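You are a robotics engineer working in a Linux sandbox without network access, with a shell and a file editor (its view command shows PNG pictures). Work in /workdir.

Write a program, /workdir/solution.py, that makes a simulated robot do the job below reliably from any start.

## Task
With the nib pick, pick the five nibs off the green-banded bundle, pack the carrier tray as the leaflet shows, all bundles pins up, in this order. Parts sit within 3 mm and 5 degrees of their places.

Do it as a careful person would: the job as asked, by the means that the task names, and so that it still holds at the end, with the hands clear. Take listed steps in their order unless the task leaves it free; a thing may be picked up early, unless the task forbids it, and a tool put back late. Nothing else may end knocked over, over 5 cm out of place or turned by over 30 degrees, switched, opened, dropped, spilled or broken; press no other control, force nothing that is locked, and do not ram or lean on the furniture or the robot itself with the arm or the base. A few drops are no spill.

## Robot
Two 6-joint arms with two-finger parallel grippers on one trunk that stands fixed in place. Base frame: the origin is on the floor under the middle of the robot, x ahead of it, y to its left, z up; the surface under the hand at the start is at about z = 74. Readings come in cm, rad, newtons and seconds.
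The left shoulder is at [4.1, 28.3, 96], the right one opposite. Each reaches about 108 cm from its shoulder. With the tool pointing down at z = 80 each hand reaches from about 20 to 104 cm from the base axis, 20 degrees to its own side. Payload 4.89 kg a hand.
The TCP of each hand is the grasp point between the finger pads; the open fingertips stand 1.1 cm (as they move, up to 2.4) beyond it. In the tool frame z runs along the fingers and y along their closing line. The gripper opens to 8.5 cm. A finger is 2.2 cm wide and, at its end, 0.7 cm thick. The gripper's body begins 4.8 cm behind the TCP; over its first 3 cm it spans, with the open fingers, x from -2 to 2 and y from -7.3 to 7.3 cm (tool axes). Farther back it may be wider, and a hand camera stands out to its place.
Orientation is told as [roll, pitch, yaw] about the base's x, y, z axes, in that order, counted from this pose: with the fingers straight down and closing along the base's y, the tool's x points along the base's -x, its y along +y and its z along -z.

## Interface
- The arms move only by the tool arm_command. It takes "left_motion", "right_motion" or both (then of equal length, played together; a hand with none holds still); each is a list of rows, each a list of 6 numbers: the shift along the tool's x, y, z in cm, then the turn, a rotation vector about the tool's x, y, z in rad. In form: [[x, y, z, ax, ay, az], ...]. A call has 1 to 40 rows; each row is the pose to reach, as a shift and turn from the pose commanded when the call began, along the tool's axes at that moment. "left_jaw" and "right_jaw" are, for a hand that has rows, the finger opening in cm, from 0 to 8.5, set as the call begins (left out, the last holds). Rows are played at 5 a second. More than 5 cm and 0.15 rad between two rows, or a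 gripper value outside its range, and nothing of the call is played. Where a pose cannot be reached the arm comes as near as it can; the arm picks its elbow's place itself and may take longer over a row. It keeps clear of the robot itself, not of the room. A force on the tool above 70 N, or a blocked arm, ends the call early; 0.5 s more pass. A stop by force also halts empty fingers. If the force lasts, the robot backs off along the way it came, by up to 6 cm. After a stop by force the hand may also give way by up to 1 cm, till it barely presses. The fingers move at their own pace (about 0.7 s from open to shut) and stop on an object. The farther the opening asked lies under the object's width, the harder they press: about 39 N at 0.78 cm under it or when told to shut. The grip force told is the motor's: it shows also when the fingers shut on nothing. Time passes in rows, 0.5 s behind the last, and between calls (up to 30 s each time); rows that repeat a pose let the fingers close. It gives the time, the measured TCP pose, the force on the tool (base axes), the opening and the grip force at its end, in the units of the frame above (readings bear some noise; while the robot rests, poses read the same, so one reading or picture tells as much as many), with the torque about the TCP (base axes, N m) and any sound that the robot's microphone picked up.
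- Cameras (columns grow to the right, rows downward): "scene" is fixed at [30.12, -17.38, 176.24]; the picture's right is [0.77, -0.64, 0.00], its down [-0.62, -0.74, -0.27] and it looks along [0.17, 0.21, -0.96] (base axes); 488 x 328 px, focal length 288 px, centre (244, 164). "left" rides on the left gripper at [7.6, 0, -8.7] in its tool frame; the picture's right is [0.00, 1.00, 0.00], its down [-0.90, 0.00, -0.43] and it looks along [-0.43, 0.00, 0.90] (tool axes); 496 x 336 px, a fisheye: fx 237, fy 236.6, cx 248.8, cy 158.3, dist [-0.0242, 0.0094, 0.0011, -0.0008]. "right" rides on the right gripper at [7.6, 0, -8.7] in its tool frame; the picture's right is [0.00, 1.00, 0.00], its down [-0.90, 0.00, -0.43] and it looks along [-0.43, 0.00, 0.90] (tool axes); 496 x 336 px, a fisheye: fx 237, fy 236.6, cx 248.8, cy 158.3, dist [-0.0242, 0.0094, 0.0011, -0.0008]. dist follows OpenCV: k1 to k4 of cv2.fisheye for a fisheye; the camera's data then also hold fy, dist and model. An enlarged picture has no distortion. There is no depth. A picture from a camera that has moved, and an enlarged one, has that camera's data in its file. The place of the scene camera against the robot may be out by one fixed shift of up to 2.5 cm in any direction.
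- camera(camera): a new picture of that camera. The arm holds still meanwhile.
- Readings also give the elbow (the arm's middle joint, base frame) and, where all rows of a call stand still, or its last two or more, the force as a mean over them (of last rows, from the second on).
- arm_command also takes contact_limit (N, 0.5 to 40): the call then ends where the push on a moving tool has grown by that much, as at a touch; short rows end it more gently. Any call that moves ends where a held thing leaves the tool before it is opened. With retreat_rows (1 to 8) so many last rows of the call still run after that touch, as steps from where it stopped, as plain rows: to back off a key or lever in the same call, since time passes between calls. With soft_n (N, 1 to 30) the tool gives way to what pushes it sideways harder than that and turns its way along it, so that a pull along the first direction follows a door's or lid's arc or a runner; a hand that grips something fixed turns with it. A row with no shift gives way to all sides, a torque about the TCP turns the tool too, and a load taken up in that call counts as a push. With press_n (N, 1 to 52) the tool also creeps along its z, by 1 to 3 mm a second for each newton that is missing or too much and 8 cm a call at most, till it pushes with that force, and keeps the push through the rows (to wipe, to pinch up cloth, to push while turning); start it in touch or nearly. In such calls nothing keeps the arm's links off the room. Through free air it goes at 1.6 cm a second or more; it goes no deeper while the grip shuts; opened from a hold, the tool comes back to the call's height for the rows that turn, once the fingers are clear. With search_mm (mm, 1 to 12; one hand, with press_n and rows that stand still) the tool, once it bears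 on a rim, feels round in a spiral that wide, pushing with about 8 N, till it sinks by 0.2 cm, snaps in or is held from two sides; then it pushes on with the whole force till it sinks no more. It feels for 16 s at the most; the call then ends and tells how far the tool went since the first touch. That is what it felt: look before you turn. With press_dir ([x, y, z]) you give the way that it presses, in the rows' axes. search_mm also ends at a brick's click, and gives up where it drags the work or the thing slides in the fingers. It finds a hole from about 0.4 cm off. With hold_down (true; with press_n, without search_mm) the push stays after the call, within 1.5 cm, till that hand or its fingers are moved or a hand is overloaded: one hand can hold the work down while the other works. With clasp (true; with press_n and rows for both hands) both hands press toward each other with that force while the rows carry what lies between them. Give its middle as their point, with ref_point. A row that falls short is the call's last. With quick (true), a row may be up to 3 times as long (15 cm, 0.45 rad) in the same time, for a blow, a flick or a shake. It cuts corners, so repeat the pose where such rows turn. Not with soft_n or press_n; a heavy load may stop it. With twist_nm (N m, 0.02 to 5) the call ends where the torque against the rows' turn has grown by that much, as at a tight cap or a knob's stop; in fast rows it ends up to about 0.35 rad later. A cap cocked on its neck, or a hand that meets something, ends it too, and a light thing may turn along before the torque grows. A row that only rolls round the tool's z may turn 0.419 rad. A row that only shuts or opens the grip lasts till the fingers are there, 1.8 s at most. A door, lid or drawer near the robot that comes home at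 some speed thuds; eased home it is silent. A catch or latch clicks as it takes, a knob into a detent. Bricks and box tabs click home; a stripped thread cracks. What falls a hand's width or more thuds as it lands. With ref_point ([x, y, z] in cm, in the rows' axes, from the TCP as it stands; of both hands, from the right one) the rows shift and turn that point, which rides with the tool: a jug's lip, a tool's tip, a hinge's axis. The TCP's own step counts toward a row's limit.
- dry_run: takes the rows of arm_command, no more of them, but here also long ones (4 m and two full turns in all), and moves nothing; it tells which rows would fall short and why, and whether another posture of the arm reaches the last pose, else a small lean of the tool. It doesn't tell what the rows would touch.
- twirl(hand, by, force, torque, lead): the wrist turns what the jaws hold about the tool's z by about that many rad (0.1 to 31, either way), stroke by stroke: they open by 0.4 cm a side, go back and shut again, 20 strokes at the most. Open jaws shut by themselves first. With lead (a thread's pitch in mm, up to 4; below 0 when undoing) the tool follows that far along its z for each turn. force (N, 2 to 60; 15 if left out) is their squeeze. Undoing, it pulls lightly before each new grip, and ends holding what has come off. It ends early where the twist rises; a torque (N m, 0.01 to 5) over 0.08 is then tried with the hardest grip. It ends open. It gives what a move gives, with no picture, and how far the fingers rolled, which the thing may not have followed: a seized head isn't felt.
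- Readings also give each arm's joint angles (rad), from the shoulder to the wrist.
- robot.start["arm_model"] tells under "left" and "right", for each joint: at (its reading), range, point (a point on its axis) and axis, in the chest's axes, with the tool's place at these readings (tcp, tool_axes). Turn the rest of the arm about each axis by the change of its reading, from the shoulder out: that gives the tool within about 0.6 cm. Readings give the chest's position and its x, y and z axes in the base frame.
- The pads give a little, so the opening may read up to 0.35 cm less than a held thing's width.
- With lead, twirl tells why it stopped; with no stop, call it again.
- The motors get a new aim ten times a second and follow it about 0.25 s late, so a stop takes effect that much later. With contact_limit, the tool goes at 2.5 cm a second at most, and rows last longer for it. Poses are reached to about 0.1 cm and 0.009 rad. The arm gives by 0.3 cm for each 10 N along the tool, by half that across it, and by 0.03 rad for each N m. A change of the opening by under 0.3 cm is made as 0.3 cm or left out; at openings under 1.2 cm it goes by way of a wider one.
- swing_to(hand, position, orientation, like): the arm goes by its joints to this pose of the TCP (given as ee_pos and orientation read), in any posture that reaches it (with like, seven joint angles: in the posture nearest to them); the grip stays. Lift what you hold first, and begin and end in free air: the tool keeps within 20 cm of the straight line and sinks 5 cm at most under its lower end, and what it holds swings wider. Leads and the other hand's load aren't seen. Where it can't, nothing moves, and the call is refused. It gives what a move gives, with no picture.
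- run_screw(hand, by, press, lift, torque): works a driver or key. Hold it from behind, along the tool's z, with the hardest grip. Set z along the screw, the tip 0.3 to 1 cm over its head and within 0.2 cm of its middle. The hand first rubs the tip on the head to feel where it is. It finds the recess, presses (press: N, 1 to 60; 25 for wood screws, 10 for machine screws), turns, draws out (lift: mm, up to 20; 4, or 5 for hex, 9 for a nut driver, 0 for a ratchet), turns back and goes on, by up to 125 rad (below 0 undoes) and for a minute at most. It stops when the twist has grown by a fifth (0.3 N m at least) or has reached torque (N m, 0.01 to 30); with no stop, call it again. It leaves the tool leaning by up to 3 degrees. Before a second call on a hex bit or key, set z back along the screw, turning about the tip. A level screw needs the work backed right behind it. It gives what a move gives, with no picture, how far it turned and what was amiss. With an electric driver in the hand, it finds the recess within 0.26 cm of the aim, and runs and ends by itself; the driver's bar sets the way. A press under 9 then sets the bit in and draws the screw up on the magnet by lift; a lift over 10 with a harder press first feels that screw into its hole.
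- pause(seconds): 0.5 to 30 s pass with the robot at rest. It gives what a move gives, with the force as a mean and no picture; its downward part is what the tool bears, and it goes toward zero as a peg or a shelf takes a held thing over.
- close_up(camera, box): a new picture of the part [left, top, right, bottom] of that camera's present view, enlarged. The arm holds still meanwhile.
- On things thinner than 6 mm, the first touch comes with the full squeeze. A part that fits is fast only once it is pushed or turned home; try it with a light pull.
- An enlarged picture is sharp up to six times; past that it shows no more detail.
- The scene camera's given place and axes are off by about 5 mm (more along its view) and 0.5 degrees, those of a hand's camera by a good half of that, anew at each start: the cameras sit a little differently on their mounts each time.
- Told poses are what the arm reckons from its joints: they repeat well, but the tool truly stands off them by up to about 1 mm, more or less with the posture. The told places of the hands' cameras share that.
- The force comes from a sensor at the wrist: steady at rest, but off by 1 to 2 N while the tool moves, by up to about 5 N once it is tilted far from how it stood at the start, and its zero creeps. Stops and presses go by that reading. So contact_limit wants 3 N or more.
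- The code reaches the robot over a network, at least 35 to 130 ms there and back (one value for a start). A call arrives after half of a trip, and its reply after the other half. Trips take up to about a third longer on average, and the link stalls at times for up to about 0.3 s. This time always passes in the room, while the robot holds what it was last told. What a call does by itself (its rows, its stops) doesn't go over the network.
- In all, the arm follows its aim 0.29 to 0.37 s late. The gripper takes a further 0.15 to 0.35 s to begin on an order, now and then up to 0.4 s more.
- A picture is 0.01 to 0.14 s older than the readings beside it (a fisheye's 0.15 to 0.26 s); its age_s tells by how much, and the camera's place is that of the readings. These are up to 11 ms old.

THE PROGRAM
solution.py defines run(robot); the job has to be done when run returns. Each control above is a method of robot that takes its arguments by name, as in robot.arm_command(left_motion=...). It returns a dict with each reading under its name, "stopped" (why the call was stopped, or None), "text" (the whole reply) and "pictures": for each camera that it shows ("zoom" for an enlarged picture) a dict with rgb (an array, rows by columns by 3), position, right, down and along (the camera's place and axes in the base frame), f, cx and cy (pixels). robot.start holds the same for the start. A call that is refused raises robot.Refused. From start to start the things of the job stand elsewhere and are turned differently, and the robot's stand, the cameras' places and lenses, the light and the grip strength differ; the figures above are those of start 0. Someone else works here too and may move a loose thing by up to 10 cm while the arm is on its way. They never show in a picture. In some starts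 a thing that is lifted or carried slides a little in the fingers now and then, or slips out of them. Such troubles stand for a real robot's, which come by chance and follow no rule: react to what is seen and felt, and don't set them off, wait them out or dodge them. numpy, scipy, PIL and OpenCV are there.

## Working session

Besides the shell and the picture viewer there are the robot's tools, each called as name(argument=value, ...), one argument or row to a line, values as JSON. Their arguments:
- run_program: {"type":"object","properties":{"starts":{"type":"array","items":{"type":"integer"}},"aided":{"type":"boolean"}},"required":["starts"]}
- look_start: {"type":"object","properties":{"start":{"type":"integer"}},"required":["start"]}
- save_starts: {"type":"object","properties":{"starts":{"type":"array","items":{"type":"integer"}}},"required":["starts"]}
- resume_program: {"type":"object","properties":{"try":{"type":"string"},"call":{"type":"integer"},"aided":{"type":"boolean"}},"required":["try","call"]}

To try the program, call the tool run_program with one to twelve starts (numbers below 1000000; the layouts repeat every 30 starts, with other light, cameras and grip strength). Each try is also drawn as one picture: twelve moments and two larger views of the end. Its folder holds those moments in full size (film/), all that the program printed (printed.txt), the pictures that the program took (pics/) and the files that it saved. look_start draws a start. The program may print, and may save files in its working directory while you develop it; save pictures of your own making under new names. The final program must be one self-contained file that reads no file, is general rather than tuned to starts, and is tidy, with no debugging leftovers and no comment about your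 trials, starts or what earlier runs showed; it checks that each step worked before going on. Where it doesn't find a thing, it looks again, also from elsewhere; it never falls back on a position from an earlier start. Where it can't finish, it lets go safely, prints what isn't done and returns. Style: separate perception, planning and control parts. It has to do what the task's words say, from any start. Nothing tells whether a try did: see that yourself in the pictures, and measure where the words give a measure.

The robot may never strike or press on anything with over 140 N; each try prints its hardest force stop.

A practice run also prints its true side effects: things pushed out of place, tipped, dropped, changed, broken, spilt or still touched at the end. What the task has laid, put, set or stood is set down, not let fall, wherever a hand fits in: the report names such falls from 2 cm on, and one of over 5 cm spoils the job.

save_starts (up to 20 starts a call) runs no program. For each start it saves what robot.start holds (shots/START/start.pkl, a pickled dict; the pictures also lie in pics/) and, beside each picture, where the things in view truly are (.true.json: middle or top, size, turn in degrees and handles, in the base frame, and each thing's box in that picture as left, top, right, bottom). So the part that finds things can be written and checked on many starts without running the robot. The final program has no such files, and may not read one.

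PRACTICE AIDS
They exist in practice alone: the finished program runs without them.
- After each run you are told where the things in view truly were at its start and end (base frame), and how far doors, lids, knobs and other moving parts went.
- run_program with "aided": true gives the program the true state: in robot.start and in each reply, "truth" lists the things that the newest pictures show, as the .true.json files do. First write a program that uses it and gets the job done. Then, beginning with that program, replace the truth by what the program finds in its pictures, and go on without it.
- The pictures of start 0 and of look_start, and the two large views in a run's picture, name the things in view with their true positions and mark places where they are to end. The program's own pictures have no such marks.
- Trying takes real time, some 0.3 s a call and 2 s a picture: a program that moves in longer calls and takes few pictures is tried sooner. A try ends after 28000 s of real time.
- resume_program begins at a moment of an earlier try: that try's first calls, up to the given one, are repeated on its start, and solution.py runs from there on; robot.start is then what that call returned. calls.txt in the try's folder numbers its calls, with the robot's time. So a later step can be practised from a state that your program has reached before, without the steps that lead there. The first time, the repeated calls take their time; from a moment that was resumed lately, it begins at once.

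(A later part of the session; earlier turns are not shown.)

```bash
cd /workdir && cat src/j_room.py src/k_plan.py
```

```text
# ------------------------------------------------ planning: the bench's things

class Block:
    """A box whose edges along z are rounded; with `wall`, only its sides of that thickness."""

    def __init__(self, pose, half, radius=0.0, wall=None):
        self.pose, self.half, self.radius, self.wall = pose, np.array(half, float), radius, wall

    def distances(self, points):
        beyond = np.abs(self.pose.local(points)) - self.half
        flat, high = beyond[..., :2] + self.radius, beyond[..., 2]
        side = np.linalg.norm(np.maximum(flat, 0), axis=-1) + np.minimum(flat.max(axis=-1), 0) - self.radius
        if self.wall:
            side = np.maximum(side, -side - self.wall)
        return np.hypot(np.maximum(side, 0), np.maximum(high, 0)) + np.minimum(np.maximum(side, high), 0)

    def solid(self):
        x, y, z = self.half
        if not self.radius:
            return self.pose(box(x, y, -z, z))
        return self.pose(np.vstack([rounded(x, y, self.radius, level) for level in (-z, z)]))


def slab(half_x, half_y, low, high, x=0.0, y=0.0, radius=0.0, wall=None):
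    return Block(Pose([x, y, (low + high) / 2]), (half_x, half_y, (high - low) / 2), radius, wall)


SHAPES = {
    "bundle": [slab(2.1, 2.1, 0, RIM, radius=2.1), slab(1.3, 1.3, RIM, PINS, radius=1.3)],
    "divider": [slab(DIVIDER_HALF, DIVIDER_THICK / 2, -DIVIDER_HEIGHT / 2, DIVIDER_HEIGHT / 2)],
    "pick": [slab(NEEDLE, 0.6, -PICK_RADIUS, PICK_RADIUS)],
    "rest": [slab(3.9, 1.4, 0, 0.4, x=-0.55)] + [slab(0.4, 1.35, 0, 1.9, x=x) for x in (-3.3, 2.2)],
    "hood": [slab(HOOD_HALF, HOOD_HALF, 0, HOOD_ROOF), slab(1.3, 1.3, HOOD_ROOF, KNOB_TOP, radius=1.3)],
    "tray": [slab(7.95, 7.95, 0, TRAY_RIM, wall=0.6), slab(8.4, 8.4, 0, TRAY_LEDGE, wall=0.6), slab(7.5, 7.5, 0, TRAY_FLOOR)],
    "rack": [slab(6.0, 5.8, 0, RACK_FLOOR), slab(1.2, 8.1, 0, 0.7)] + [slab(6.0, 0.9, 0, 1.6, y=y) for y in (-4.9, 4.9)],
    "bin": [slab(*BIN_HALF, 0, high, radius=2.9, wall=wall) for high, wall in ((BIN_RIM, 0.9), (1.5, 1.4), (0.8, 1.9))],
}
SHAPES["green bundle"] = SHAPES["bundle"]
MARGIN = 0.05
FLOORS = {"bin": (BIN_HALF, BIN_FLOOR), "tray": (8.0, TRAY_FLOOR), "rack": ((6.0, 5.8), RACK_FLOOR)}


class Thing:
    """Something on the bench or in a hand, as it was last seen."""

    def __init__(self, kind, pose, askew=False):
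        self.kind, self.pose, self.shape = kind, pose, SHAPES[kind]
        self.seat = None  # its pose in the tray, once it is packed
        self.home = None  # where the hand that holds it took it from, if it can go back there
        self.margin = MARGIN  # the room that the fingers need round it
        self.askew = askew  # whether it leans on something or lies on top of it
        self.balked = False  # whether it met something when it was last to be set down
        self.lost = False

    def missing(self, reason):
        """Notes that the thing has to be found again, and gives the trouble to raise."""
        self.lost, self.seat = True, None
        return Trouble(reason)

    @property
    def middle(self):
        return self.pose([0, 0, BAND]) if self.kind in BUNDLES else self.pose.p

    def is_like(self, other, distance, angle):
        """Whether two things lie about alike, end for end or not."""
        axis = {"pick": 0, "divider": 1}.get(self.kind, 2)
        return np.linalg.norm(self.middle - other.middle) < distance and abs(self.pose.R[:, axis] @ other.pose.R[:, axis]) > np.cos(angle)

    def blocks(self):
        return [Block(self.pose @ part.pose, part.half, part.radius, part.wall) for part in self.shape]

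    def solids(self):
        return [block.solid() for block in self.blocks()]

    def cloud(self):
        """Points all over the thing, in its own frame."""
        return np.vstack([filled(block.solid(), 1.0) for block in self.shape])


def filled(solid, spacing):
    """Points about `spacing` apart on the lines between the corners of a convex solid."""
    corners = solid[np.unique(np.round(solid / spacing * 2), axis=0, return_index=True)[1]] if len(solid) > 16 else solid
    lines = [np.linspace(a, b, 2 + int(np.linalg.norm(a - b) / spacing)) for a, b in itertools.combinations(corners, 2)]
    points = np.vstack([corners] + lines)
    return np.vstack([corners, points[np.unique(np.round(points / spacing), axis=0, return_index=True)[1]]])


@functools.lru_cache(maxsize=None)
def gripper_cloud(gap):
    """Points all over the gripper, its camera and the wrist, in the tool frame."""
    profile = lambda corners, half: np.array([[x, y, z] for x, z in corners for y in (-half, half)])
    rear = [profile([(9, -8.3), (10, -10.5), (7.7, -11.6), (6.5, -9.3), (3, -10), (3, -12)], 1.3),
            box(1.3, 1.3, -12, -8.3, x=-4.3), np.vstack([ring(3.9, -9.5, 8), ring(5.0, -24, 8)])]
    solids = gripper_solids(gap)
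    return np.vstack([filled(solid, 0.45) for solid in solids[:2]] + [filled(solid, 1.2) for solid in solids[2:] + rear])


class Bench:
    """What is known of the table and the things on it."""

    BACKDROP_LEAN = np.radians(25)

    def __init__(self):
        self.things = []
        self.backdrop = (np.zeros(1), np.full(1, 500.0))
        self.front = 0.0
        self.avoided = []  # places at which something unseen was in the way

    def all(self, *kinds):
        return [thing for thing in self.things if thing.kind in kinds]

    def one(self, kind):
        return next(iter(self.all(kind)), None)

    def loose(self, *kinds):
        return [thing for thing in self.all(*kinds) if not thing.seat]

    def packed(self):
        return [thing for thing in self.things if thing.seat]

    def add(self, kind, pose):
        self.things.append(Thing(kind, pose))
        return self.things[-1]

    def update(self, thing, pose):
        """Notes a thing's new pose; the tray takes along what is packed in it."""
        if thing.kind == "tray":
            quarters = round(wrap(thing.pose.yaw - pose.yaw) / (np.pi / 2))
            pose = pose @ Pose(R=about_z(quarters * np.pi / 2))
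            for packed in self.packed():
                packed.pose = pose @ thing.pose.inverse() @ packed.pose
        thing.pose = pose

    def floor(self, point):
        """The height of what a thing at this place rests on."""
        for thing in self.all(*FLOORS):
            half, floor = FLOORS[thing.kind]
            if np.all(np.abs(thing.pose.local([point[0], point[1], TABLE])[:2]) < half):
                return TABLE + floor
        return TABLE

    def in_container(self, points):
        """Which points lie over a bin or the tray."""
        return np.any([np.all(np.abs(thing.pose.local(points)[..., :2]) < (BIN_HALF if thing.kind == "bin" else 8.4), axis=-1)
                       for thing in self.all("bin", "tray") if not thing.lost], axis=0)

    def middle_line(self):
        return np.mean([thing.pose.p[1] for thing in self.all("bin")])

    def is_new(self, seen):
        """Whether a thing that was seen lies on the bench and is none of those whose place is known."""
        known = [thing for thing in self.all(*(BUNDLES if seen.kind in BUNDLES else [seen.kind])) if not thing.lost]
        twins = [thing for thing in known if thing.is_like(seen, 2.0, 0.45 if seen.kind == "divider" else np.pi)]
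        return not twins and self.before_backdrop(seen.middle) > 0 and seen.middle[0] > self.front - 3

    def register(self, seen, count):
        """Takes note of a thing that was seen: as a lost one, or as one more of `count` in all."""
        lost = [thing for thing in self.all(seen.kind) if thing.lost]
        if lost and self.is_new(seen):
            thing = min(lost, key=lambda thing: apart(thing.middle, seen.middle))
            self.update(thing, seen.pose)
            thing.lost, thing.askew = False, seen.askew
            thing.seat = None if seen.askew else seat_under(self.one("tray").pose, thing)
        elif len(self.all(seen.kind)) < count and self.is_new(seen):
            self.things.append(seen)

    def add_fixtures(self):
        """The pick's rest and the dividers' rack, which lie under what they carry."""
        pick, poses = self.one("pick").pose, [thing.pose for thing in self.all("divider") if not lying(thing.pose)]
        self.add("rest", pick.shifted(-UP * PICK_REST))
        in_row = lambda a, b: abs(a.local(b.p)[0]) < 0.7 and abs(wrap(a.local(b.p)[1], RACK_PITCH)) < 0.3
        if poses:
            row = max(([b for b in poses if in_row(a, b)] for a in poses), key=lambda row: (len(row), max(b.p[0] for b in row)))
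            last = max(row, key=lambda pose: pose.p[0])
            yaw = wrap(last.yaw + np.pi / 2, np.pi)
            middle = last([np.median([last.local(pose.p)[0] for pose in row]), 0, 0]) - heading(yaw) * 1.5 * RACK_PITCH
            self.add("rack", Pose([*middle[:2], TABLE], about_z(yaw)))

    def top(self):
        """The height that nothing on the bench rises above."""
        high = [thing for thing in self.things if thing.askew or thing.kind == "hood" and thing.seat]
        return max([TABLE + TRAY_FLOOR + PINS] + [np.vstack(thing.solids())[:, 2].max() for thing in high])

    def before_backdrop(self, points):
        foot = np.interp(points[..., 1], *self.backdrop)
        return (foot - points[..., 0]) * np.cos(self.BACKDROP_LEAN) + (points[..., 2] - TABLE) * np.sin(self.BACKDROP_LEAN)

    def distances(self, points, without=()):
        """How far each point is from the things and the backdrop, up to 3 cm."""
        nearest = np.minimum(self.before_backdrop(points), 3.0)
        low = points[..., 2] < self.top() + 3
        if low.any():
            some = points[low]
            centre, span = (some.max(axis=0) + some.min(axis=0)) / 2, np.linalg.norm(np.ptp(some, axis=0)) / 2
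            for block in [block for thing in self.things if thing not in without and not thing.lost for block in thing.blocks()]:
                if np.linalg.norm(block.pose.p - centre) < span + np.linalg.norm(block.half) + 3:
                    nearest[low] = np.minimum(nearest[low], block.distances(some))
        return nearest

    def clearance(self, tool, gap, without=()):
        """How far the gripper stays from the things and the table."""
        points = tool(gripper_cloud(round(gap, 1)))
        return min(self.distances(points, without).min(), points[:, 2].min() - TABLE)


# ---------------------------------------------------------- planning: grasps
# A grasp generator gives (cost, tool pose) for a thing's pose.

WIDTH = {"bundle": 4.03, "green bundle": 4.03, "divider": 0.3, "pick": 1.04, "hood": 2.5, "tray": 1.04}
WIDE, NARROW = 1.55, 0.78  # by how much the fingers open beyond a thing's width
TOP_GRIP = 6.53
STAND_OFF = 6.0


def is_flat(thing):
    return thing.kind == "divider" and lying(thing.pose) and not thing.askew


def grip_width(thing, tool):
    """How wide a thing is between the fingers."""
    if abs(tool.R[:, 1] @ thing.pose.R[:, 2]) > 0.7:
        return DIVIDER_HEIGHT if thing.kind == "divider" else PINS
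    return WIDTH[thing.kind]


def span(thing, tool):
    """How far the fingers must be apart to pass over a thing that may stand askew between them."""
    if thing.kind == "divider" and not lying(thing.pose) and not thing.askew:
        return DIVIDER_THICK + 2 * abs(tool.local(crest_of(thing.pose).p)[1])
    return grip_width(thing, tool)


def top_grasps(tray, pose):
    """Straight down on a standing bundle; the tray's diagonals are among the directions."""
    for yaw in wrap(tray.pose.yaw + np.radians(np.arange(0, 180, 15)), np.pi):
        yield abs(yaw) / 3, Pose(pose.p + UP * TOP_GRIP, tool_axes(yaw))


def leaning_grasps(pose):
    """On a bundle's pin half, leaning toward the pins, so that it can be stood up or laid down."""
    axis = pose.R[:, 2]
    backs = [heading(a) for a in np.radians(np.arange(0, 360, 30))] if upright(pose) else [UP]
    spots = ((4.3, 0.8), (3.6, 0.8), (4.3, 1.35))
    for back, lean, (along, out), camera in itertools.product(backs, np.radians([45, 37, 53, 29]), spots, (-1, 1)):
        axes = axes_along(-(axis * np.sin(lean) + back * np.cos(lean)), camera * np.cross(axis, back))
        tool = Pose(pose.p + axis * along + back * out, axes)
        if pose.local(tool(gripper_cloud(5.6)))[:, 2].min() > 0.6:
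            yield abs(lean - np.pi / 4) * 2 - along / 2 + out - axes[2, 0] / 4, tool


def shifting_grasps(pose):
    """On a lying bundle that is hemmed in: straight down across it or end to end, else at a slant."""
    ways = [(along, 0.0, WIDTH["bundle"]) for along in (3.0, 1.8, 4.2, 0.8, 5.2, 0.0)] + [(PINS / 2, np.pi / 2, PINS)]
    for (along, swing, width), depth, flip in itertools.product(ways, (1.0, 0.5), (0, np.pi)):
        tips = Pose(pose(UP * along) - UP * depth, tool_axes(bearing(pose.R[:, 2]) + swing + flip))
        yield abs(along - 3) / 3 + swing / 3 - depth, tips @ Pose(-UP * fingertip(width))
    yield from ((cost + 4, tool) for cost, tool in askew_bundle_grasps(pose))


def askew_bundle_grasps(pose):
    """From any side that is open above; along the axis only where nothing else serves and the pins are up."""
    axis = pose.R[:, 2] * np.copysign(1, pose.R[2, 2] + 1e-3)
    leans = np.radians([0, 20, 45] + [70, 90] * bool(upright(pose)))
    for lean, angle, along, depth in itertools.product(leans, np.radians(np.arange(0, 360, 22.5)), (0, 1.1, 2.0), (1.0, 0.5)):
        back = pose.R @ heading(angle)
        way_in = -(axis * np.sin(lean) + back * np.cos(lean))
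        for camera in (-1, 1) if way_in[2] < -0.55 else ():
            tips = Pose(pose(UP * RIM / 2) + axis * along - back * depth * np.cos(lean), axes_along(way_in, camera * np.cross(axis, back)))
            yield 2 * way_in[2] + along / 2 - depth + 2 * (lean > 1), backed(tips, fingertip(WIDTH["bundle"]))


def working_grasp(pose):
    """Leaning back from the pick's needle, so that the hand's camera looks along it."""
    yield 0.0, Pose(pose.p - pose.R[:, 0] + UP * 1.3, tool_axes(pose.yaw + np.pi, -np.pi / 4))


def stowing_grasps(pose):
    """Square on the pick, where the fingers will pass the posts of its rest."""
    for along, depth, roll, yaw in itertools.product((-0.55, 0.3, -1.4, 3.9, -5.1), (0.4, 0.25, 0.1), (0, 0.3, -0.3), (0, np.pi)):
        tips = pose @ Pose([along, 0, 0], turn([roll, 0, 0])) @ Pose(-UP * depth, tool_axes(yaw))
        yield abs(along + 0.55) / 5 - 2 * depth + abs(roll) + yaw / 10, backed(tips, fingertip(WIDTH["pick"]))


def divider_grasps(bench, pose):
    """On the faces of a standing divider; a far one is leant toward the robot or taken off its middle."""
    crest, racked = crest_of(pose), bench.floor(pose.p) > TABLE
    tilts = (0, 0.04, -0.04, 0.08, -0.08) if racked else (0, 0.08, -0.08, 0.16, -0.16, 0.25, -0.25, 0.35, -0.35)
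    pivot, depths = (DIVIDER_HEIGHT, (2.25, 1.8)) if racked else (0.75, (2.25, 1.5))
    for yaw, tilt, pitch, depth in itertools.product((0, np.pi), tilts, (0, 0.2, -0.2), depths):
        tips = crest @ Pose(-UP * pivot, turn([tilt, 0, 0])) @ Pose(UP * (pivot - depth), tool_axes(yaw, pitch))
< truncated lines 293-330 >
...l, distance):
    """The tool drawn back along its fingers."""
    return tool @ Pose(-UP * distance)


def workable_grasps(arm, bench, thing, grasps):
    """Some grasps that an arm can reach and that leave room for the fingers, each with its opening, the best first."""
    rated = []
    for cost, tool in sorted(grasps(thing.pose), key=lambda grasp: grasp[0]):
        if rated and cost > min(grasp[0] for grasp in rated):
            break
        if thing.askew and bench.clearance(tool, grip_width(thing, tool), [thing]) < 0:
            continue
        ease = min(arm.ease(tool), arm.ease(backed(tool, 2.5)))
        if ease < 0.02 or arm.ease(arm.within(backed(tool, STAND_OFF))) < 0:
            continue
        for narrower, opening in enumerate(span(thing, tool) + np.array([WIDE, NARROW])):
            room = min(bench.clearance(backed(tool, d), opening, [thing]) + d / 5 for d in (0, 1, 2.5, STAND_OFF))
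            if room > thing.margin:
                rated.append((cost + 0.1 / (room + 0.05) + 0.05 / ease + 0.2 * narrower, tool, opening))
    return [grasp[1:] for grasp in sorted(rated, key=lambda grasp: grasp[0])]


def centred(kind, held):
    """A thing's pose in the tool frame once the closing fingers have lined it up."""
    if kind == "tray" or kind in BUNDLES and abs(held.R[1, 2]) > 0.7:
        return held
    for axis in {"divider": np.argsort(np.abs(held.R[1]))[:2], "pick": (0,)}.get(kind, (2,)):
        line = held.R[:, axis]
        held = Pose(held.p, turn(np.cross(line, unit(line * [1, 0, 1]))) @ held.R)
    return Pose(held.p * [1, 0, 1], held.R)


def way_out(bench, thing):
    """A small sideways shift that lets a flat divider rise past what overhangs it."""
    points = thing.pose(thing.cloud()) + np.outer(np.arange(0.1, 2.6, 0.4), UP)[:, None]
    room = lambda shift: min(bench.distances(points + shift, [thing]).min(), 0.3) - np.linalg.norm(shift) / 10
    return max((thing.pose.R[:, 2] * [1, 1, 0] * aside for aside in np.arange(-0.6, 0.61, 0.1)), key=room)


def raking_stroke(arm, bench, thing):
    """A tool pose with shut fingertips on top of a thing, and the level shift that draws it onto free table; or None."""
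    pose, yaw = thing.pose, bearing(thing.pose.R[:, 2 if thing.kind in BUNDLES else 0])
    spot = thing.middle + UP * WIDTH[thing.kind] / 2
    if thing.kind == "divider":
        edge = pose.R[:, 2] * np.sign(pose.R[2, 2])
        spot, pose = pose.p + edge * DIVIDER_HEIGHT / 2 * (edge[2] > 0.85), Pose(pose.p, about_z(yaw) @ turn([np.pi / 2, 0, 0]))
    body = pose(thing.cloud())
    body += UP * (TABLE + 0.15 - body[:, 2].min())
    room = lambda shift: min(bench.distances(body + shift, [thing]).min(), (body + shift)[:, 0].min() - bench.front, 2.5)
    overlap = lambda shift: np.mean(bench.distances(body + np.outer((0.25, 0.5, 1), shift)[:, None], [thing]) < 0)
    merit = lambda shift: room(shift) - 15 * overlap(shift) - np.linalg.norm(shift) / 10
    shifts = [heading(yaw + angle) * far for angle in np.radians(np.arange(0, 360, 30)) for far in (4, 6, 8, 11)]
    for shift, quarters in itertools.product(sorted(shifts, key=merit, reverse=True), (0, 2, 1, 3)):
        tool = backed(Pose(spot, tool_axes(yaw + quarters * np.pi / 2)), fingertip(0.0))
        way = [tool.shifted(shift * share) for share in (0, 0.25, 0.5, 0.75, 1)]
        if all(arm.ease(step) > 0.05 and bench.clearance(step.shifted(UP * 0.2), 0.0, [thing]) > -0.2 for step in way):
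            return tool, shift
    return None


def nearest_grasp(grasps, former):
    return min((tool for _, tool in grasps), key=lambda tool: pose_distance(tool, former), default=None)


# ---------------------------------------------------------- planning: places

CELLS = [np.array([i, j, 0.0]) * CELL + UP * TRAY_FLOOR for i in (-1, 0, 1) for j in (-1, 0, 1) if i or j]
MIDDLE_CELL = UP * TRAY_FLOOR
HOOD_SEAT = Pose(UP * TRAY_LEDGE)

# Two dividers with the slots up, then two across them with the slots down.
DIVIDER_SEATS = [Pose(R=about_z(layer * np.pi / 2)) @ Pose([0, side * SLOT, TRAY_FLOOR + DIVIDER_HEIGHT / 2], way_up)
                 for layer, way_up in enumerate((np.eye(3), HALF_TURN)) for side in (-1, 1)]

# Heights over the seat: to hover at, of its mouth, and under which a thing is in; then the step
# of a sideways search for the mouth, and the push in N that tells of a stop.
Fit = collections.namedtuple("Fit", "hover mouth sunk play push")
FITS = {"bundle": Fit(8.2, 3.8, 1.5, 0.25, 4), "divider": Fit(6.2, 3.95, 1.7, 0.13, 6), "hood": Fit(5.4, 1.12, 0.85, 0.2, 5)}
FITS["green bundle"] = FITS["bundle"]


def seat_under(tray, thing):
    """The seat that a thing is seen to be in, or None."""
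    seats = {"bundle": map(Pose, CELLS), "green bundle": [Pose(MIDDLE_CELL)], "divider": DIVIDER_SEATS, "hood": [HOOD_SEAT]}
    pose = tray.inverse() @ thing.pose
    return next((seat for seat in seats.get(thing.kind, []) if np.linalg.norm(pose.p - seat.p) < 0.8 and pose.R[:, 2] @ seat.R[:, 2] > 0.9), None)


def equivalent_seats(kind, seat, held):
    """The poses in the tray that are as good as `seat`, for a thing held at `held` in the tool frame."""
    if kind in BUNDLES:
        facing = bearing(held.R.T @ [-1.0, 0, 0])
        return [Pose(seat.p, about_z(np.pi / 4 + k * np.pi / 2 - facing)) for k in range(4)]
    count = 4 if kind == "hood" else 2
    return [seat @ Pose(R=about_z(k * 2 * np.pi / count)) for k in range(count)]


def easiest_seat(arm, bench, kind, seat, held):
    """The equivalent seat that the arm serves best, or None."""
    tray, rated = bench.one("tray").pose, []
    for option in equivalent_seats(kind, seat, held):
        tool = tray @ option @ held.inverse()
        ease = min(arm.ease(tool), arm.ease(tool.shifted(UP * 7)))
        if ease > 0.02 and bench.before_backdrop(tool(gripper_cloud(4.0))).min() > 0.5:
            rated.append((abs(wrap(bearing(-tool.R[:, 0]) - bearing(tool.p - arm.points[0]))) + 0.1 / ease, option))
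    return min(rated, key=lambda pair: pair[0])[1] if rated else None


def tray_slack(arms, bench, tray):
    """By how much the places in a tray lie within reach and before the backdrop."""
    cells = tray(CELLS)
    left, right = (arms[name].slack(cells) for name in HANDS)
    order = np.argsort(right - left)
    dividers = arms["left"].slack(tray([seat.p for seat in DIVIDER_SEATS]))
    return min(left[order[:4]].min(), right[order[4:]].min(), dividers.min(), bench.before_backdrop(cells).min() - 2.5)


def tray_moves(arms, bench, without):
    """Poses with everything in reach that the tray can be slid to, the nearest first."""
    tray = bench.one("tray")
    rim = np.vstack([filled(box(8.4, 0, z, z, y=8.4), 1.0) @ about_z(k * np.pi / 2).T for k in range(4) for z in (0.2, 2.0, 3.2)])
    room = lambda pose: bench.distances(pose(rim), [tray] + bench.packed() + without).min()
    steps = itertools.product(np.arange(-30, 9, 1.0), np.arange(-18, 18.1, 1.5), np.radians([0, -15, 15, -28, 28]))
    steps = sorted(steps, key=lambda step: np.hypot(*step[:2]) + 12 * abs(step[2]))
    least = min(room(tray.pose) - 0.1, 0.5)
    for margin, (dx, dy, dyaw) in itertools.product((0.8, 0.1), steps):
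        goal = Pose(tray.pose.p + [dx, dy, 0], about_z(dyaw) @ tray.pose.R)
        if tray_slack(arms, bench, goal) > margin and goal(rim)[:, 0].min() > bench.front and room(goal) > margin + 0.4:
            if all(room(tray.pose.blend(goal, share)) > least for share in np.arange(0.1, 1, 0.1)):
                yield goal


def sliding_grasps(arm, bench, goal, pose):
    """The grasps on the tray's wall that also serve where it is slid to."""
    for (cost, tool), (_, there) in zip(wall_grasps(pose), wall_grasps(goal)):
        if arm.ease(there) > 0.1 and bench.clearance(there, WIDTH["tray"] + WIDE, bench.all("tray") + bench.packed()) > 0.3:
            yield cost, tool


def free_spots(arm, bench, near, without, radius):
    """Places in a bin or on the table with `radius` cm of room round them, the nearest first."""
    grid = np.moveaxis(np.mgrid[-30:30.1:1.5, -60:60.1:1.5], 0, -1).reshape(-1, 2)
    spots = np.column_stack([near[:2] + grid, np.full(len(grid), TABLE)])
    spots = spots[(spots[:, 0] > bench.front + radius + 1) & (arm.slack(spots) > 3)]
    ys = [thing.pose.p[1] for thing in bench.all("bin")]
    spots = spots[(spots[:, 1] > min(ys) - 20 + radius) & (spots[:, 1] < max(ys) + 20 - radius)]
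    spots[:, 2] = [bench.floor(spot) for spot in spots]
    blocks = [block for thing in bench.things if thing not in without for block in thing.blocks()]
    blocks += [Block(Pose([*point[:2], TABLE]), (3.0, 3.0, 4.0), 3.0) for point in bench.avoided]
    room = np.min([block.distances(spots + UP * z) for block in blocks for z in (0.3, 2.0)] + [bench.before_backdrop(spots) - 4], axis=0)
    cost = np.linalg.norm((spots - near)[:, :2], axis=1) / 6 - np.minimum(room, radius + 2)
    return [spots[i] for i in np.argsort(cost) if room[i] > radius]


def resting_pose(thing, held):
    """How a held thing can rest on a level floor at the origin, turned so that the side to take it from looks along x."""
    base = Pose()
    if thing.kind in BUNDLES and held.R[2, 2] > (-0.8 if thing.askew else -0.3):
        axes = levelling(TOOL_DOWN @ held.R[:, 2]) @ TOOL_DOWN @ held.R
        return Pose([-BAND, 0, 2.0], about_z(-bearing(axes[:, 2])) @ axes)
    if thing.kind == "divider":
        upward = 1 + int(np.abs(held.R[2, 1:]).argmax())
        side = -np.sign(held.R[2, upward])
        base = Pose(UP * thing.shape[0].half[upward], turn([side * np.pi / 2 if upward == 1 else (side < 0) * np.pi, 0, 0]))
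    return Pose(R=about_z(-bearing(base.R @ held.R.T @ [-0.3, 0, -1]))) @ base


def free_place(arm, bench, thing, held, near, keep_off):
    """A pose in which a held thing can be put down with room to take it again, or None."""
    base, width = resting_pose(thing, held), grip_width(thing, thing.pose @ held.inverse())
    body, yaws = base(thing.cloud()), np.radians(sorted(range(0, 360, 30), key=lambda degrees: abs(degrees - 180)))
    spots = [spot for spot in free_spots(arm, bench, near, [thing], 9.0 if thing.kind == "hood" else 3.0)
             if all(apart(spot, point) > 15.5 for point in keep_off) and (spot[2] == TABLE or thing.kind in BUNDLES)]
    for room, spot, yaw in itertools.product((2.2, 0.7) if lying(base) else (0.7,), spots[:100] + spots[100::3], yaws):
        place = Pose(spot, about_z(yaw))
        tool = place @ base @ held.inverse()
        if (place(body)[:, 0].min() > bench.front and bench.distances(place(body), [thing]).min() > room
                and min(arm.ease(tool), arm.ease(tool.shifted(UP * 9))) > 0.2
                and bench.clearance(tool.shifted(UP * 1.0 * (width == DIVIDER_HEIGHT)), width + WIDE, [thing]) > 0.55):
            return place @ base
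    return None


def hand_over(arms, bench, giver, held, slots_up):
    """Tool poses for the hand that holds a divider by its edges, and for the other, which takes it by its faces."""
    slant = np.array([0, SIDE[giver], 1]) / np.sqrt(2)
    face, slots = slant * -np.sign(held.R[2, 1]), slant * [1, -1, 1] * (1 if slots_up else -1)
    options = []
    for swing, yaw in itertools.product((0, 0.3, -0.3), (0, np.pi)):
        divider = Pose([bench.front + 14, bench.middle_line(), bench.top() + 5],
                       about_z(swing) @ np.column_stack([np.cross(face, slots), face, slots]))
        giving, crest = divider @ held.inverse(), divider @ Pose(R=np.eye(3) if slots_up else HALF_TURN)
        along = crest.local(giving(UP * fingertip(DIVIDER_HEIGHT)))[0]
        taking = crest @ Pose([np.copysign(max(0.8, 6.3 - abs(along)), -along), 0, 0.1 + fingertip(0.3)], tool_axes(yaw))
        options.append((min(arms[giver].ease(giving), arms[OTHER[giver]].ease(taking), 0.5) - abs(swing) / 10, giving, taking))
    return max(options, key=lambda option: option[0])[1:]


# The green bundle is held with its cap toward the right hand, whose needle comes up at it from the side.

CAP_NORMAL = np.array([0.0, -0.966, 0.259])
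PICKING_AXES = tool_axes(-np.pi / 2, -np.pi / 3)


def showing_pose(bench, held):
    """The pose in which the held green bundle shows its cap, over the free strip between the bins."""
    back = np.cross(CAP_NORMAL, [1.0, 0, 0])
    frame = Pose([bench.front + 11, bench.middle_line() + 3, bench.top() + 6.5],
                 np.column_stack([back, np.cross(back, CAP_NORMAL), -CAP_NORMAL]))
    return frame @ Pose(R=about_z(-bearing(held.R.T @ -UP)))


def needle_at(point, held):
    """The tool pose that puts the held pick's needle at a point."""
    return Pose(point - PICKING_AXES @ held([NEEDLE, 0, 0]), PICKING_AXES)


def vantage(arm, bench, target, distance, yaw=0.0, pitch=-0.15, lean=0.0, roll=0.0):
    """A tool pose from which the hand's camera sees a point from about that distance, or None."""
    outward = bearing(np.asarray(target) - arm.points[0])
    for extra in np.arange(0, 0.9, 0.1):
        axes = turn(heading(outward + np.pi / 2) * -extra) @ turn(heading(yaw) * lean) @ tool_axes(yaw, pitch) @ about_z(roll)
        for reach in np.arange(distance, distance + 16, 2.0):
            tool = Pose(np.asarray(target) - axes @ (CAMERA_AT + reach * (CAMERA_AXIS + [0.11, 0, 0.05])), axes)
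            points = tool(gripper_cloud(8.5))
            if points[:, 2].min() > bench.top() + 5 and bench.before_backdrop(points).min() > 2:
                break
        if arm.ease(tool) > 0.1 and bench.before_backdrop(points).min() > 2:
            return tool
    return None


def sweep(arm, start, joints, goal, spacing):
    """Poses along a straight way to `goal`, turning the way that the joints allow."""
    there = arm.posture(goal)
    if there is None:
        raise Trouble(f"a hand cannot reach {goal.p.round()}")
    first, last = (turn_vector(pose.R @ arm.chain(q)[0].R.T) for pose, q in ((start, joints), (goal, there)))
    count = 1 + int(max(np.linalg.norm(goal.p - start.p) / spacing, np.abs(there - joints).max() / 0.11))
    return [Pose(start.p + (goal.p - start.p) * share,
                 turn(first * (1 - share) + last * share) @ arm.chain(joints + (there - joints) * share)[0].R)
            for share in np.linspace(0, 1, count + 1)]


def way_over(arm, bench, start, joints, goal, cloud):
    """Poses that lead to `goal`, or to over it, with gripper and load (`cloud`) above everything and before the backdrop."""
    poses = sweep(arm, start, joints, goal, 4.0)
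    lifts = np.array([max(0.0, bench.top() + 1.2 - pose(cloud)[:, 2].min()) for pose in poses])
    lifts[1:-1] = ndimage.maximum_filter1d(lifts, 3)[1:-1]
    way = []
    for index, (pose, lift) in enumerate(zip(poses, lifts)):
        pose = pose.shifted(UP * lift)
        if 0 < index < len(poses) - 1:
            pose = pose.shifted([np.clip(bench.before_backdrop(pose(cloud)).min() - 1.5, -10, 0), 0, 0])
        way.append(arm.within(pose) if lift or 0 < index < len(poses) - 1 else pose)
    return way
```

View /workdir/runs/028_start112/film.png

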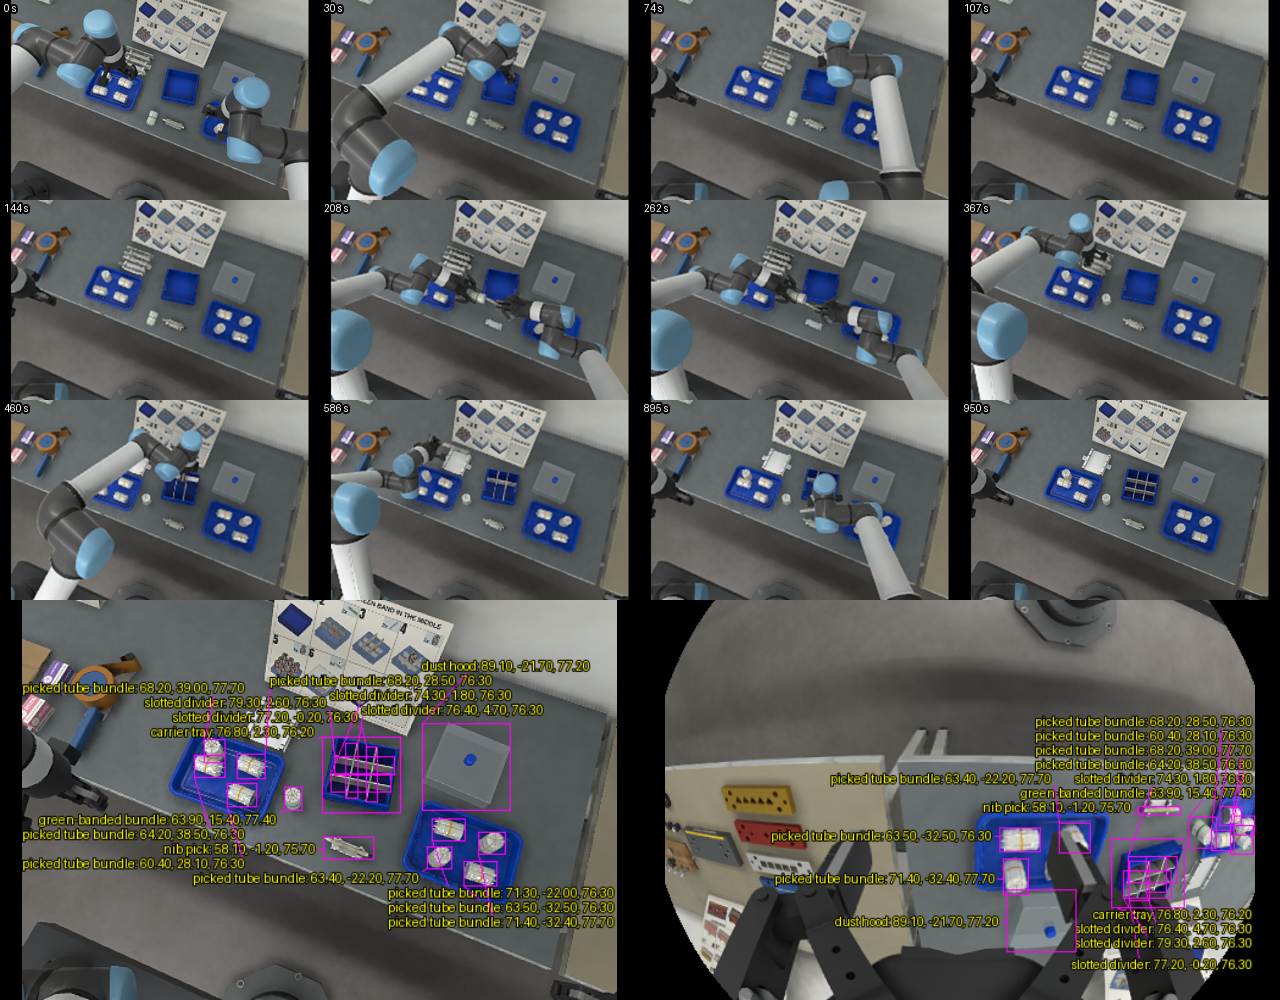

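```bash
cd /workdir && sed -n 80,135p src/k_plan.py && cat src/b_kin.py && cat tmp/debug_head.py | head -90
```

```text
def divider_grasps(bench, pose):
    """On the faces of a standing divider; a far one is leant toward the robot or taken off its middle."""
    crest, racked = crest_of(pose), bench.floor(pose.p) > TABLE
    tilts = (0, 0.04, -0.04, 0.08, -0.08) if racked else (0, 0.08, -0.08, 0.16, -0.16, 0.25, -0.25, 0.35, -0.35)
    pivot, depths = (DIVIDER_HEIGHT, (2.25, 1.8)) if racked else (0.75, (2.25, 1.5))
    for yaw, tilt, pitch, depth in itertools.product((0, np.pi), tilts, (0, 0.2, -0.2), depths):
        tips = crest @ Pose(-UP * pivot, turn([tilt, 0, 0])) @ Pose(UP * (pivot - depth), tool_axes(yaw, pitch))
        yield (2 + 2.5 * depth) * abs(tilt) + 3 * abs(pitch) - depth / 2, tips @ Pose(-UP * fingertip(0.3))


def edge_grasps(pose):
    """Across a flat divider, near an end, so that the other hand can take its middle."""
    for along, end, yaw in itertools.product((6.3, 5.5, 7.0, 7.4, 7.7, 7.9, 4.0, 0.0), (-1, 1), (0, np.pi)):
        tips = Pose(pose.p - UP * 0.02, about_z(pose.yaw)) @ Pose([end * along, 0, 0], tool_axes(yaw))
        yield abs(along - 6.3), tips @ Pose(-UP * fingertip(DIVIDER_HEIGHT))


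def askew_divider_grasps(pose):
    """Across its edges from the upper face, or on its faces from the upper edge."""
    face, edge = (pose.R[:, axis] * np.sign(pose.R[2, axis]) for axis in (1, 2))
    ways = [(face, edge, -depth, DIVIDER_HEIGHT, 6.3) for depth in (0.5, 0.25, 0.05)]
    ways += [(edge, face, DIVIDER_HEIGHT / 2 - depth, DIVIDER_THICK, 0.0) for depth in (1.6, 1.1, 0.7)]
    spots = (-7.3, -6.3, -5.3, -4.0, -1.2, 0.0, 1.2, 4.0, 5.3, 6.3, 7.3)
    for (out, across, height, width, best), along, pitch, camera in itertools.product(ways, spots, (0, 0.35, -0.35), (-1, 1)):
        way_in = -turn(across * pitch) @ out
        if way_in[2] < -0.4:
            tips = Pose(pose([along, 0, 0]) + out * height, axes_along(way_in, camera * across))
            yield 2 * way_in[2] + abs(abs(along) - best) / 8 + height + 2 * abs(pitch), backed(tips, fingertip(width))


def knob_grasps(pose):
    """On the hood's knob, square to its sides; pitched where that helps to reach it."""
    for quarter, pitch in itertools.product(range(4), (0, 0.2, 0.35, 0.5, 0.65)):
        tips = pose @ Pose(UP * (HOOD_ROOF + 0.2 + 1.1 * np.sin(pitch)), tool_axes(quarter * np.pi / 2, pitch))
        yield 2 * pitch + abs(wrap(pose.yaw + quarter * np.pi / 2)) / 5, tips @ Pose(-UP * fingertip(2.5))


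def wall_grasps(pose):
    """On a wall of the tray, over its flange."""
    for quarter, along, yaw, pitch in itertools.product(range(4), (0, -5, 5), (0, np.pi), (0, 0.25, 0.5)):
        tips = pose @ Pose(R=about_z(quarter * np.pi / 2)) @ Pose([along, 7.87, 2.2], tool_axes(yaw, pitch))
        yield pitch + abs(along) / 15, tips @ Pose(-UP * fingertip(1.0))


def backed(tool, distance):
    """The tool drawn back along its fingers."""
    return tool @ Pose(-UP * distance)


def workable_grasps(arm, bench, thing, grasps):
    """Some grasps that an arm can reach and that leave room for the fingers, each with its opening, the best first."""
    rated = []
    for cost, tool in sorted(grasps(thing.pose), key=lambda grasp: grasp[0]):
        if rated and cost > min(grasp[0] for grasp in rated):
            break


# -------------------------------------------------------------- kinematics

class ArmModel:
    """Forward and inverse kinematics of one arm, from the model that the robot tells."""

    USED = [0, 1, 3, 4, 5, 6]

    def __init__(self, model, chest):
        pick = lambda key: np.array(model[key], float)[self.USED]
        self.home, self.limits = pick("at"), pick("range")
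        self.points, self.axes = pick("point") + chest, pick("axis")
        self.tool = Pose(np.array(model["tcp"]) + chest,
                         Rotation.from_matrix(np.array(model["tool_axes"]).T).as_matrix())
        self.balks = []  # tool poses on the way to which the arm was stopped

    def chain(self, q):
        """The tool's pose, and the points and axes of the joints."""
        R, t = np.eye(3), np.zeros(3)
        points, axes = [], []
        for point, axis, step in zip(self.points, self.axes, turn(self.axes * (q - self.home)[:, None])):
            points.append(R @ point + t)
            axes.append(R @ axis)
            t = t + R @ (point - step @ point)
            R = R @ step
        return Pose(t, R) @ self.tool, np.array(points), np.array(axes)

    def solve(self, goal, seed, rounds=25):
        """Joint angles near `seed` that reach `goal`, or None."""
        q = np.array(seed, float)
        for _ in range(rounds):
            tool, points, axes = self.chain(q)
            miss = np.r_[(goal.p - tool.p) / 30, turn_vector(goal.R @ tool.R.T)]
            if np.abs(miss).max() < 1e-3:
                return q
            J = np.vstack([np.cross(axes, tool.p - points).T / 30, axes.T])
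            step = np.linalg.solve(J.T @ J + 1e-4 * np.eye(6), J.T @ miss)
            q += step / max(1.0, np.abs(step).max() / 0.5)
            q[2] = max(q[2], 0.05)
        return None

    def margin(self, q):
        """How far, in rad, a posture stays from joint limits, a straight or folded elbow and a flat wrist."""
        return min((q - self.limits[:, 0]).min(), (self.limits[:, 1] - q).min(),
                   q[2] - 0.22, 2.76 - q[2], q[4] - 0.25, np.pi - 0.25 - q[4])

    def posture(self, goal):
        """The working posture (elbow up, wrist unflipped) for a tool pose, or None."""
        wrist = goal.p - 24.2 * goal.R[:, 2] - self.points[0]
        reach = np.hypot(wrist[0], wrist[1])
        if reach > 96:
            return None
        seed = np.array([0.0, 0.4, 1.5, 1.9, np.pi / 2, 0.0])
        plain = self.chain(seed)[0]
        seed[0] = wrap(bearing(wrist) - bearing(plain.p - self.points[0])) * self.axes[0, 2]
        plain, _, axes = self.chain(seed)
        roll = Rotation.from_matrix(plain.R.T @ goal.R).as_quat()
        seed[5] = wrap(2 * np.arctan2(roll[2], roll[3])) * np.sign(axes[5] @ plain.R[:, 2])
        q = self.solve(goal, seed)
        if q is not None:
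            q[5] = wrap(q[5])
        return q

    def ease(self, goal):
        """The posture's margin for a tool pose; negative where it is out of reach or has failed twice."""
        q = self.posture(goal)
        return -1.0 if q is None or sum(pose_distance(goal, balk) < 4 for balk in self.balks) > 1 else self.margin(q)

    def within(self, goal):
        """The pose, drawn toward the shoulder by as much as it takes to reach it (4 cm at most)."""
        inward = -heading(bearing(goal.p - self.points[0]))
        for pull in np.arange(0, 4.1, 0.5):
            if self.ease(goal.shifted(inward * pull)) > 0.02:
                return goal.shifted(inward * pull)
        return goal

    def stretch(self):
        """How far from the shoulder's axis the tool can work pointing straight down."""
        ahead = lambda r: Pose([self.points[0, 0] + r, self.points[0, 1], TABLE + 15], tool_axes(0))
        return max(r for r in np.arange(70, 110, 0.5) if self.ease(ahead(r)) > 0.12)

    def slack(self, points):
        """By how much points lie within that reach."""
        return self.stretch - np.linalg.norm((np.asarray(points) - self.points[0])[..., :2], axis=-1)


# debugging aids
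import pickle, traceback, time
np.set_printoptions(precision=3, suppress=True, linewidth=170)
STATE = dict(t=0, calls=0, views=0, truth=[])
NAMES = {"bundle": "picked tube bundle", "green bundle": "green-banded bundle", "divider": "slotted divider", "pick": "nib pick", "hood": "dust hood", "tray": "carrier tray"}
import builtins
def log(*a):
    with open('log.txt', 'a') as f: builtins.print(f"[{STATE['t']:.0f} c{STATE['calls']} v{STATE['views']}]", *a, file=f)
def print(s):
    log(s); STATE['prints'] = STATE.get('prints', 0) + 1
    if STATE['prints'] < 5 or not s.startswith('Could'): builtins.print(f"[{STATE['t']:.0f} c{STATE['calls']}]", s)
def log_trace():
    tb = traceback.extract_tb(__import__("sys").exc_info()[2]); log("  at", " > ".join(f"{f.name}:{f.lineno}" for f in tb))
def log_reply(hand, reply, stopped, miss):
    STATE['t'] = reply['t']; STATE['calls'] += 1
    extra = [l for l in reply['text'].split('\n') if l and not l.startswith(('left_', 'right_', 'chest', 't:'))]
    if stopped or (extra and any(k in ' '.join(extra).lower() for k in ('sound', 'thud', 'click'))):
        log("   reply", hand.name, stopped and stopped.replace("the force on the tool changed by as much as was asked; the commanded pose now lies on the row's line, as far along as the tool got", "CONTACT"), miss[:3], hand.force, hand.gap, ' | '.join(extra)[:260] if stopped == 'fell short' or not stopped else [e for e in extra if 'ound' in e])
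def log_view(hand, v):
    STATE['calls'] += 1; STATE['views'] += 1
    d = dict(v.__dict__); d['rgb'] = cv2.imencode('.png', v.rgb.astype(np.uint8))[1]
    for k in ('told', 'eye', 'tool'): d[k] = (d[k].p, d[k].R)
    d['blocked'] = np.packbits(v.blocked); d['gap'] = hand.gap
    d['truth'] = STATE['truth'] = hand.robot.last.get('truth') or []
    d['things'] = [(t.kind, t.pose.p, t.pose.R, t.lost, t.seat is not None, t is hand.load) for t in hand.bench.things]
    d['held'] = (hand.held.p, hand.held.R) if hand.load else None
    pickle.dump(d, open(f"v{STATE['views']:03d}.pkl", 'wb'))
def log_change(thing, pose):
    tw = thing.pose.twist_to(pose); mid = pose([0, 0, 3.39]) if thing.kind in BUNDLES else pose.p
    T = [t for t in STATE['truth'] if t['name'] == NAMES[thing.kind]]; s = ''
    if T:
        t = min(T, key=lambda t: np.linalg.norm(np.array(t['centre']) - mid))
        s = f"vs truth {(mid - t['centre']).round(2)} yaw {np.degrees(pose.yaw):.1f}/{t['yaw']} tilt {np.degrees(np.arccos(min(1, abs(pose.R[2, 2])))):.1f}/{t.get('tilt')}"
    log("  seen", thing.kind, mid.round(2), "change", (pose.p - thing.pose.p).round(2), np.degrees(tw[3:]).round(1), s)
import io, zlib, base64
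class Packer(pickle.Pickler):
    def persistent_id(self, o):
        if isinstance(o, Spy) or isinstance(o, View): return ('none', '')
        if isinstance(o, type) and o.__module__ == Pose.__module__: return ('class', o.__name__)
        if isinstance(o, type) and issubclass(o, Exception): return ('none', '')
        if isinstance(o, np.ndarray) and o.ndim == 3 and o.size > 1e5: return ('array', o.shape)
class Unpacker(pickle.Unpickler):
    def persistent_load(self, pid): return {'none': lambda a: None, 'class': lambda a: globals()[a], 'array': lambda a: np.zeros(a, np.uint8)}[pid[0]](pid[1])
def snapshot():
    job = STATE.get('job')
    if job:
        f = io.BytesIO(); Packer(f).dump(job)
        with open('states.pkl', 'ab') as g: pickle.dump((STATE['calls'], zlib.compress(f.getvalue())), g)
class Spy:
    def __init__(self, robot): self._r, self.last = robot, {}
    def __getattr__(self, n):
        a = getattr(self._r, n)
        if n in ('close_up', 'camera', 'arm_command'):
            def f(**k):
                snapshot(); r = a(**k)
                if n != 'arm_command': self.last = r
                return r
            return f
        return a
SAVED = None
def experiment(job):
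    steps = job.steps()[1:]; job.steps = lambda: steps; STATE['job'] = None; job.run()
def run(robot):
    t0 = time.time(); robot = Spy(robot)
    if SAVED:
        job = Unpacker(io.BytesIO(zlib.decompress(base64.b64decode(SAVED)))).load()
        job.troubles = (Trouble, robot.Refused, ValueError); job.scout.panoramas = []
        for h in job.hands.values(): h.robot, h.jaw = robot, None
        for t in job.bench.things: t.shape = SHAPES[t.kind]
        experiment(job)
    else:
        job = STATE['job'] = Job(robot); job.run()
    print(f"real {round(time.time() - t0)} cpu {round(time.process_time())}")
def log_round(kind, level, leaning):
    def tell(t):
        mid = t.pose([0, 0, 3.39]) if kind in BUNDLES else t.pose([0, 0, 3.25]) if kind == 'hood' else t.pose.p
        T = [x for x in STATE['truth'] if x['name'] == NAMES[kind]]
        x = min(T, key=lambda x: np.linalg.norm(np.array(x['centre']) - mid)) if T else None
        return f"{mid.round(1)} t{np.degrees(np.arccos(np.clip(t.pose.R[2, 2], -1, 1))):.0f}" + (f" (err {np.linalg.norm(mid - x['centre']):.2f} t{x['tilt']})" if x else '')
    log("round", kind, "LEVEL", *map(tell, level), "STEREO", *map(tell, leaning[:3]))
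```

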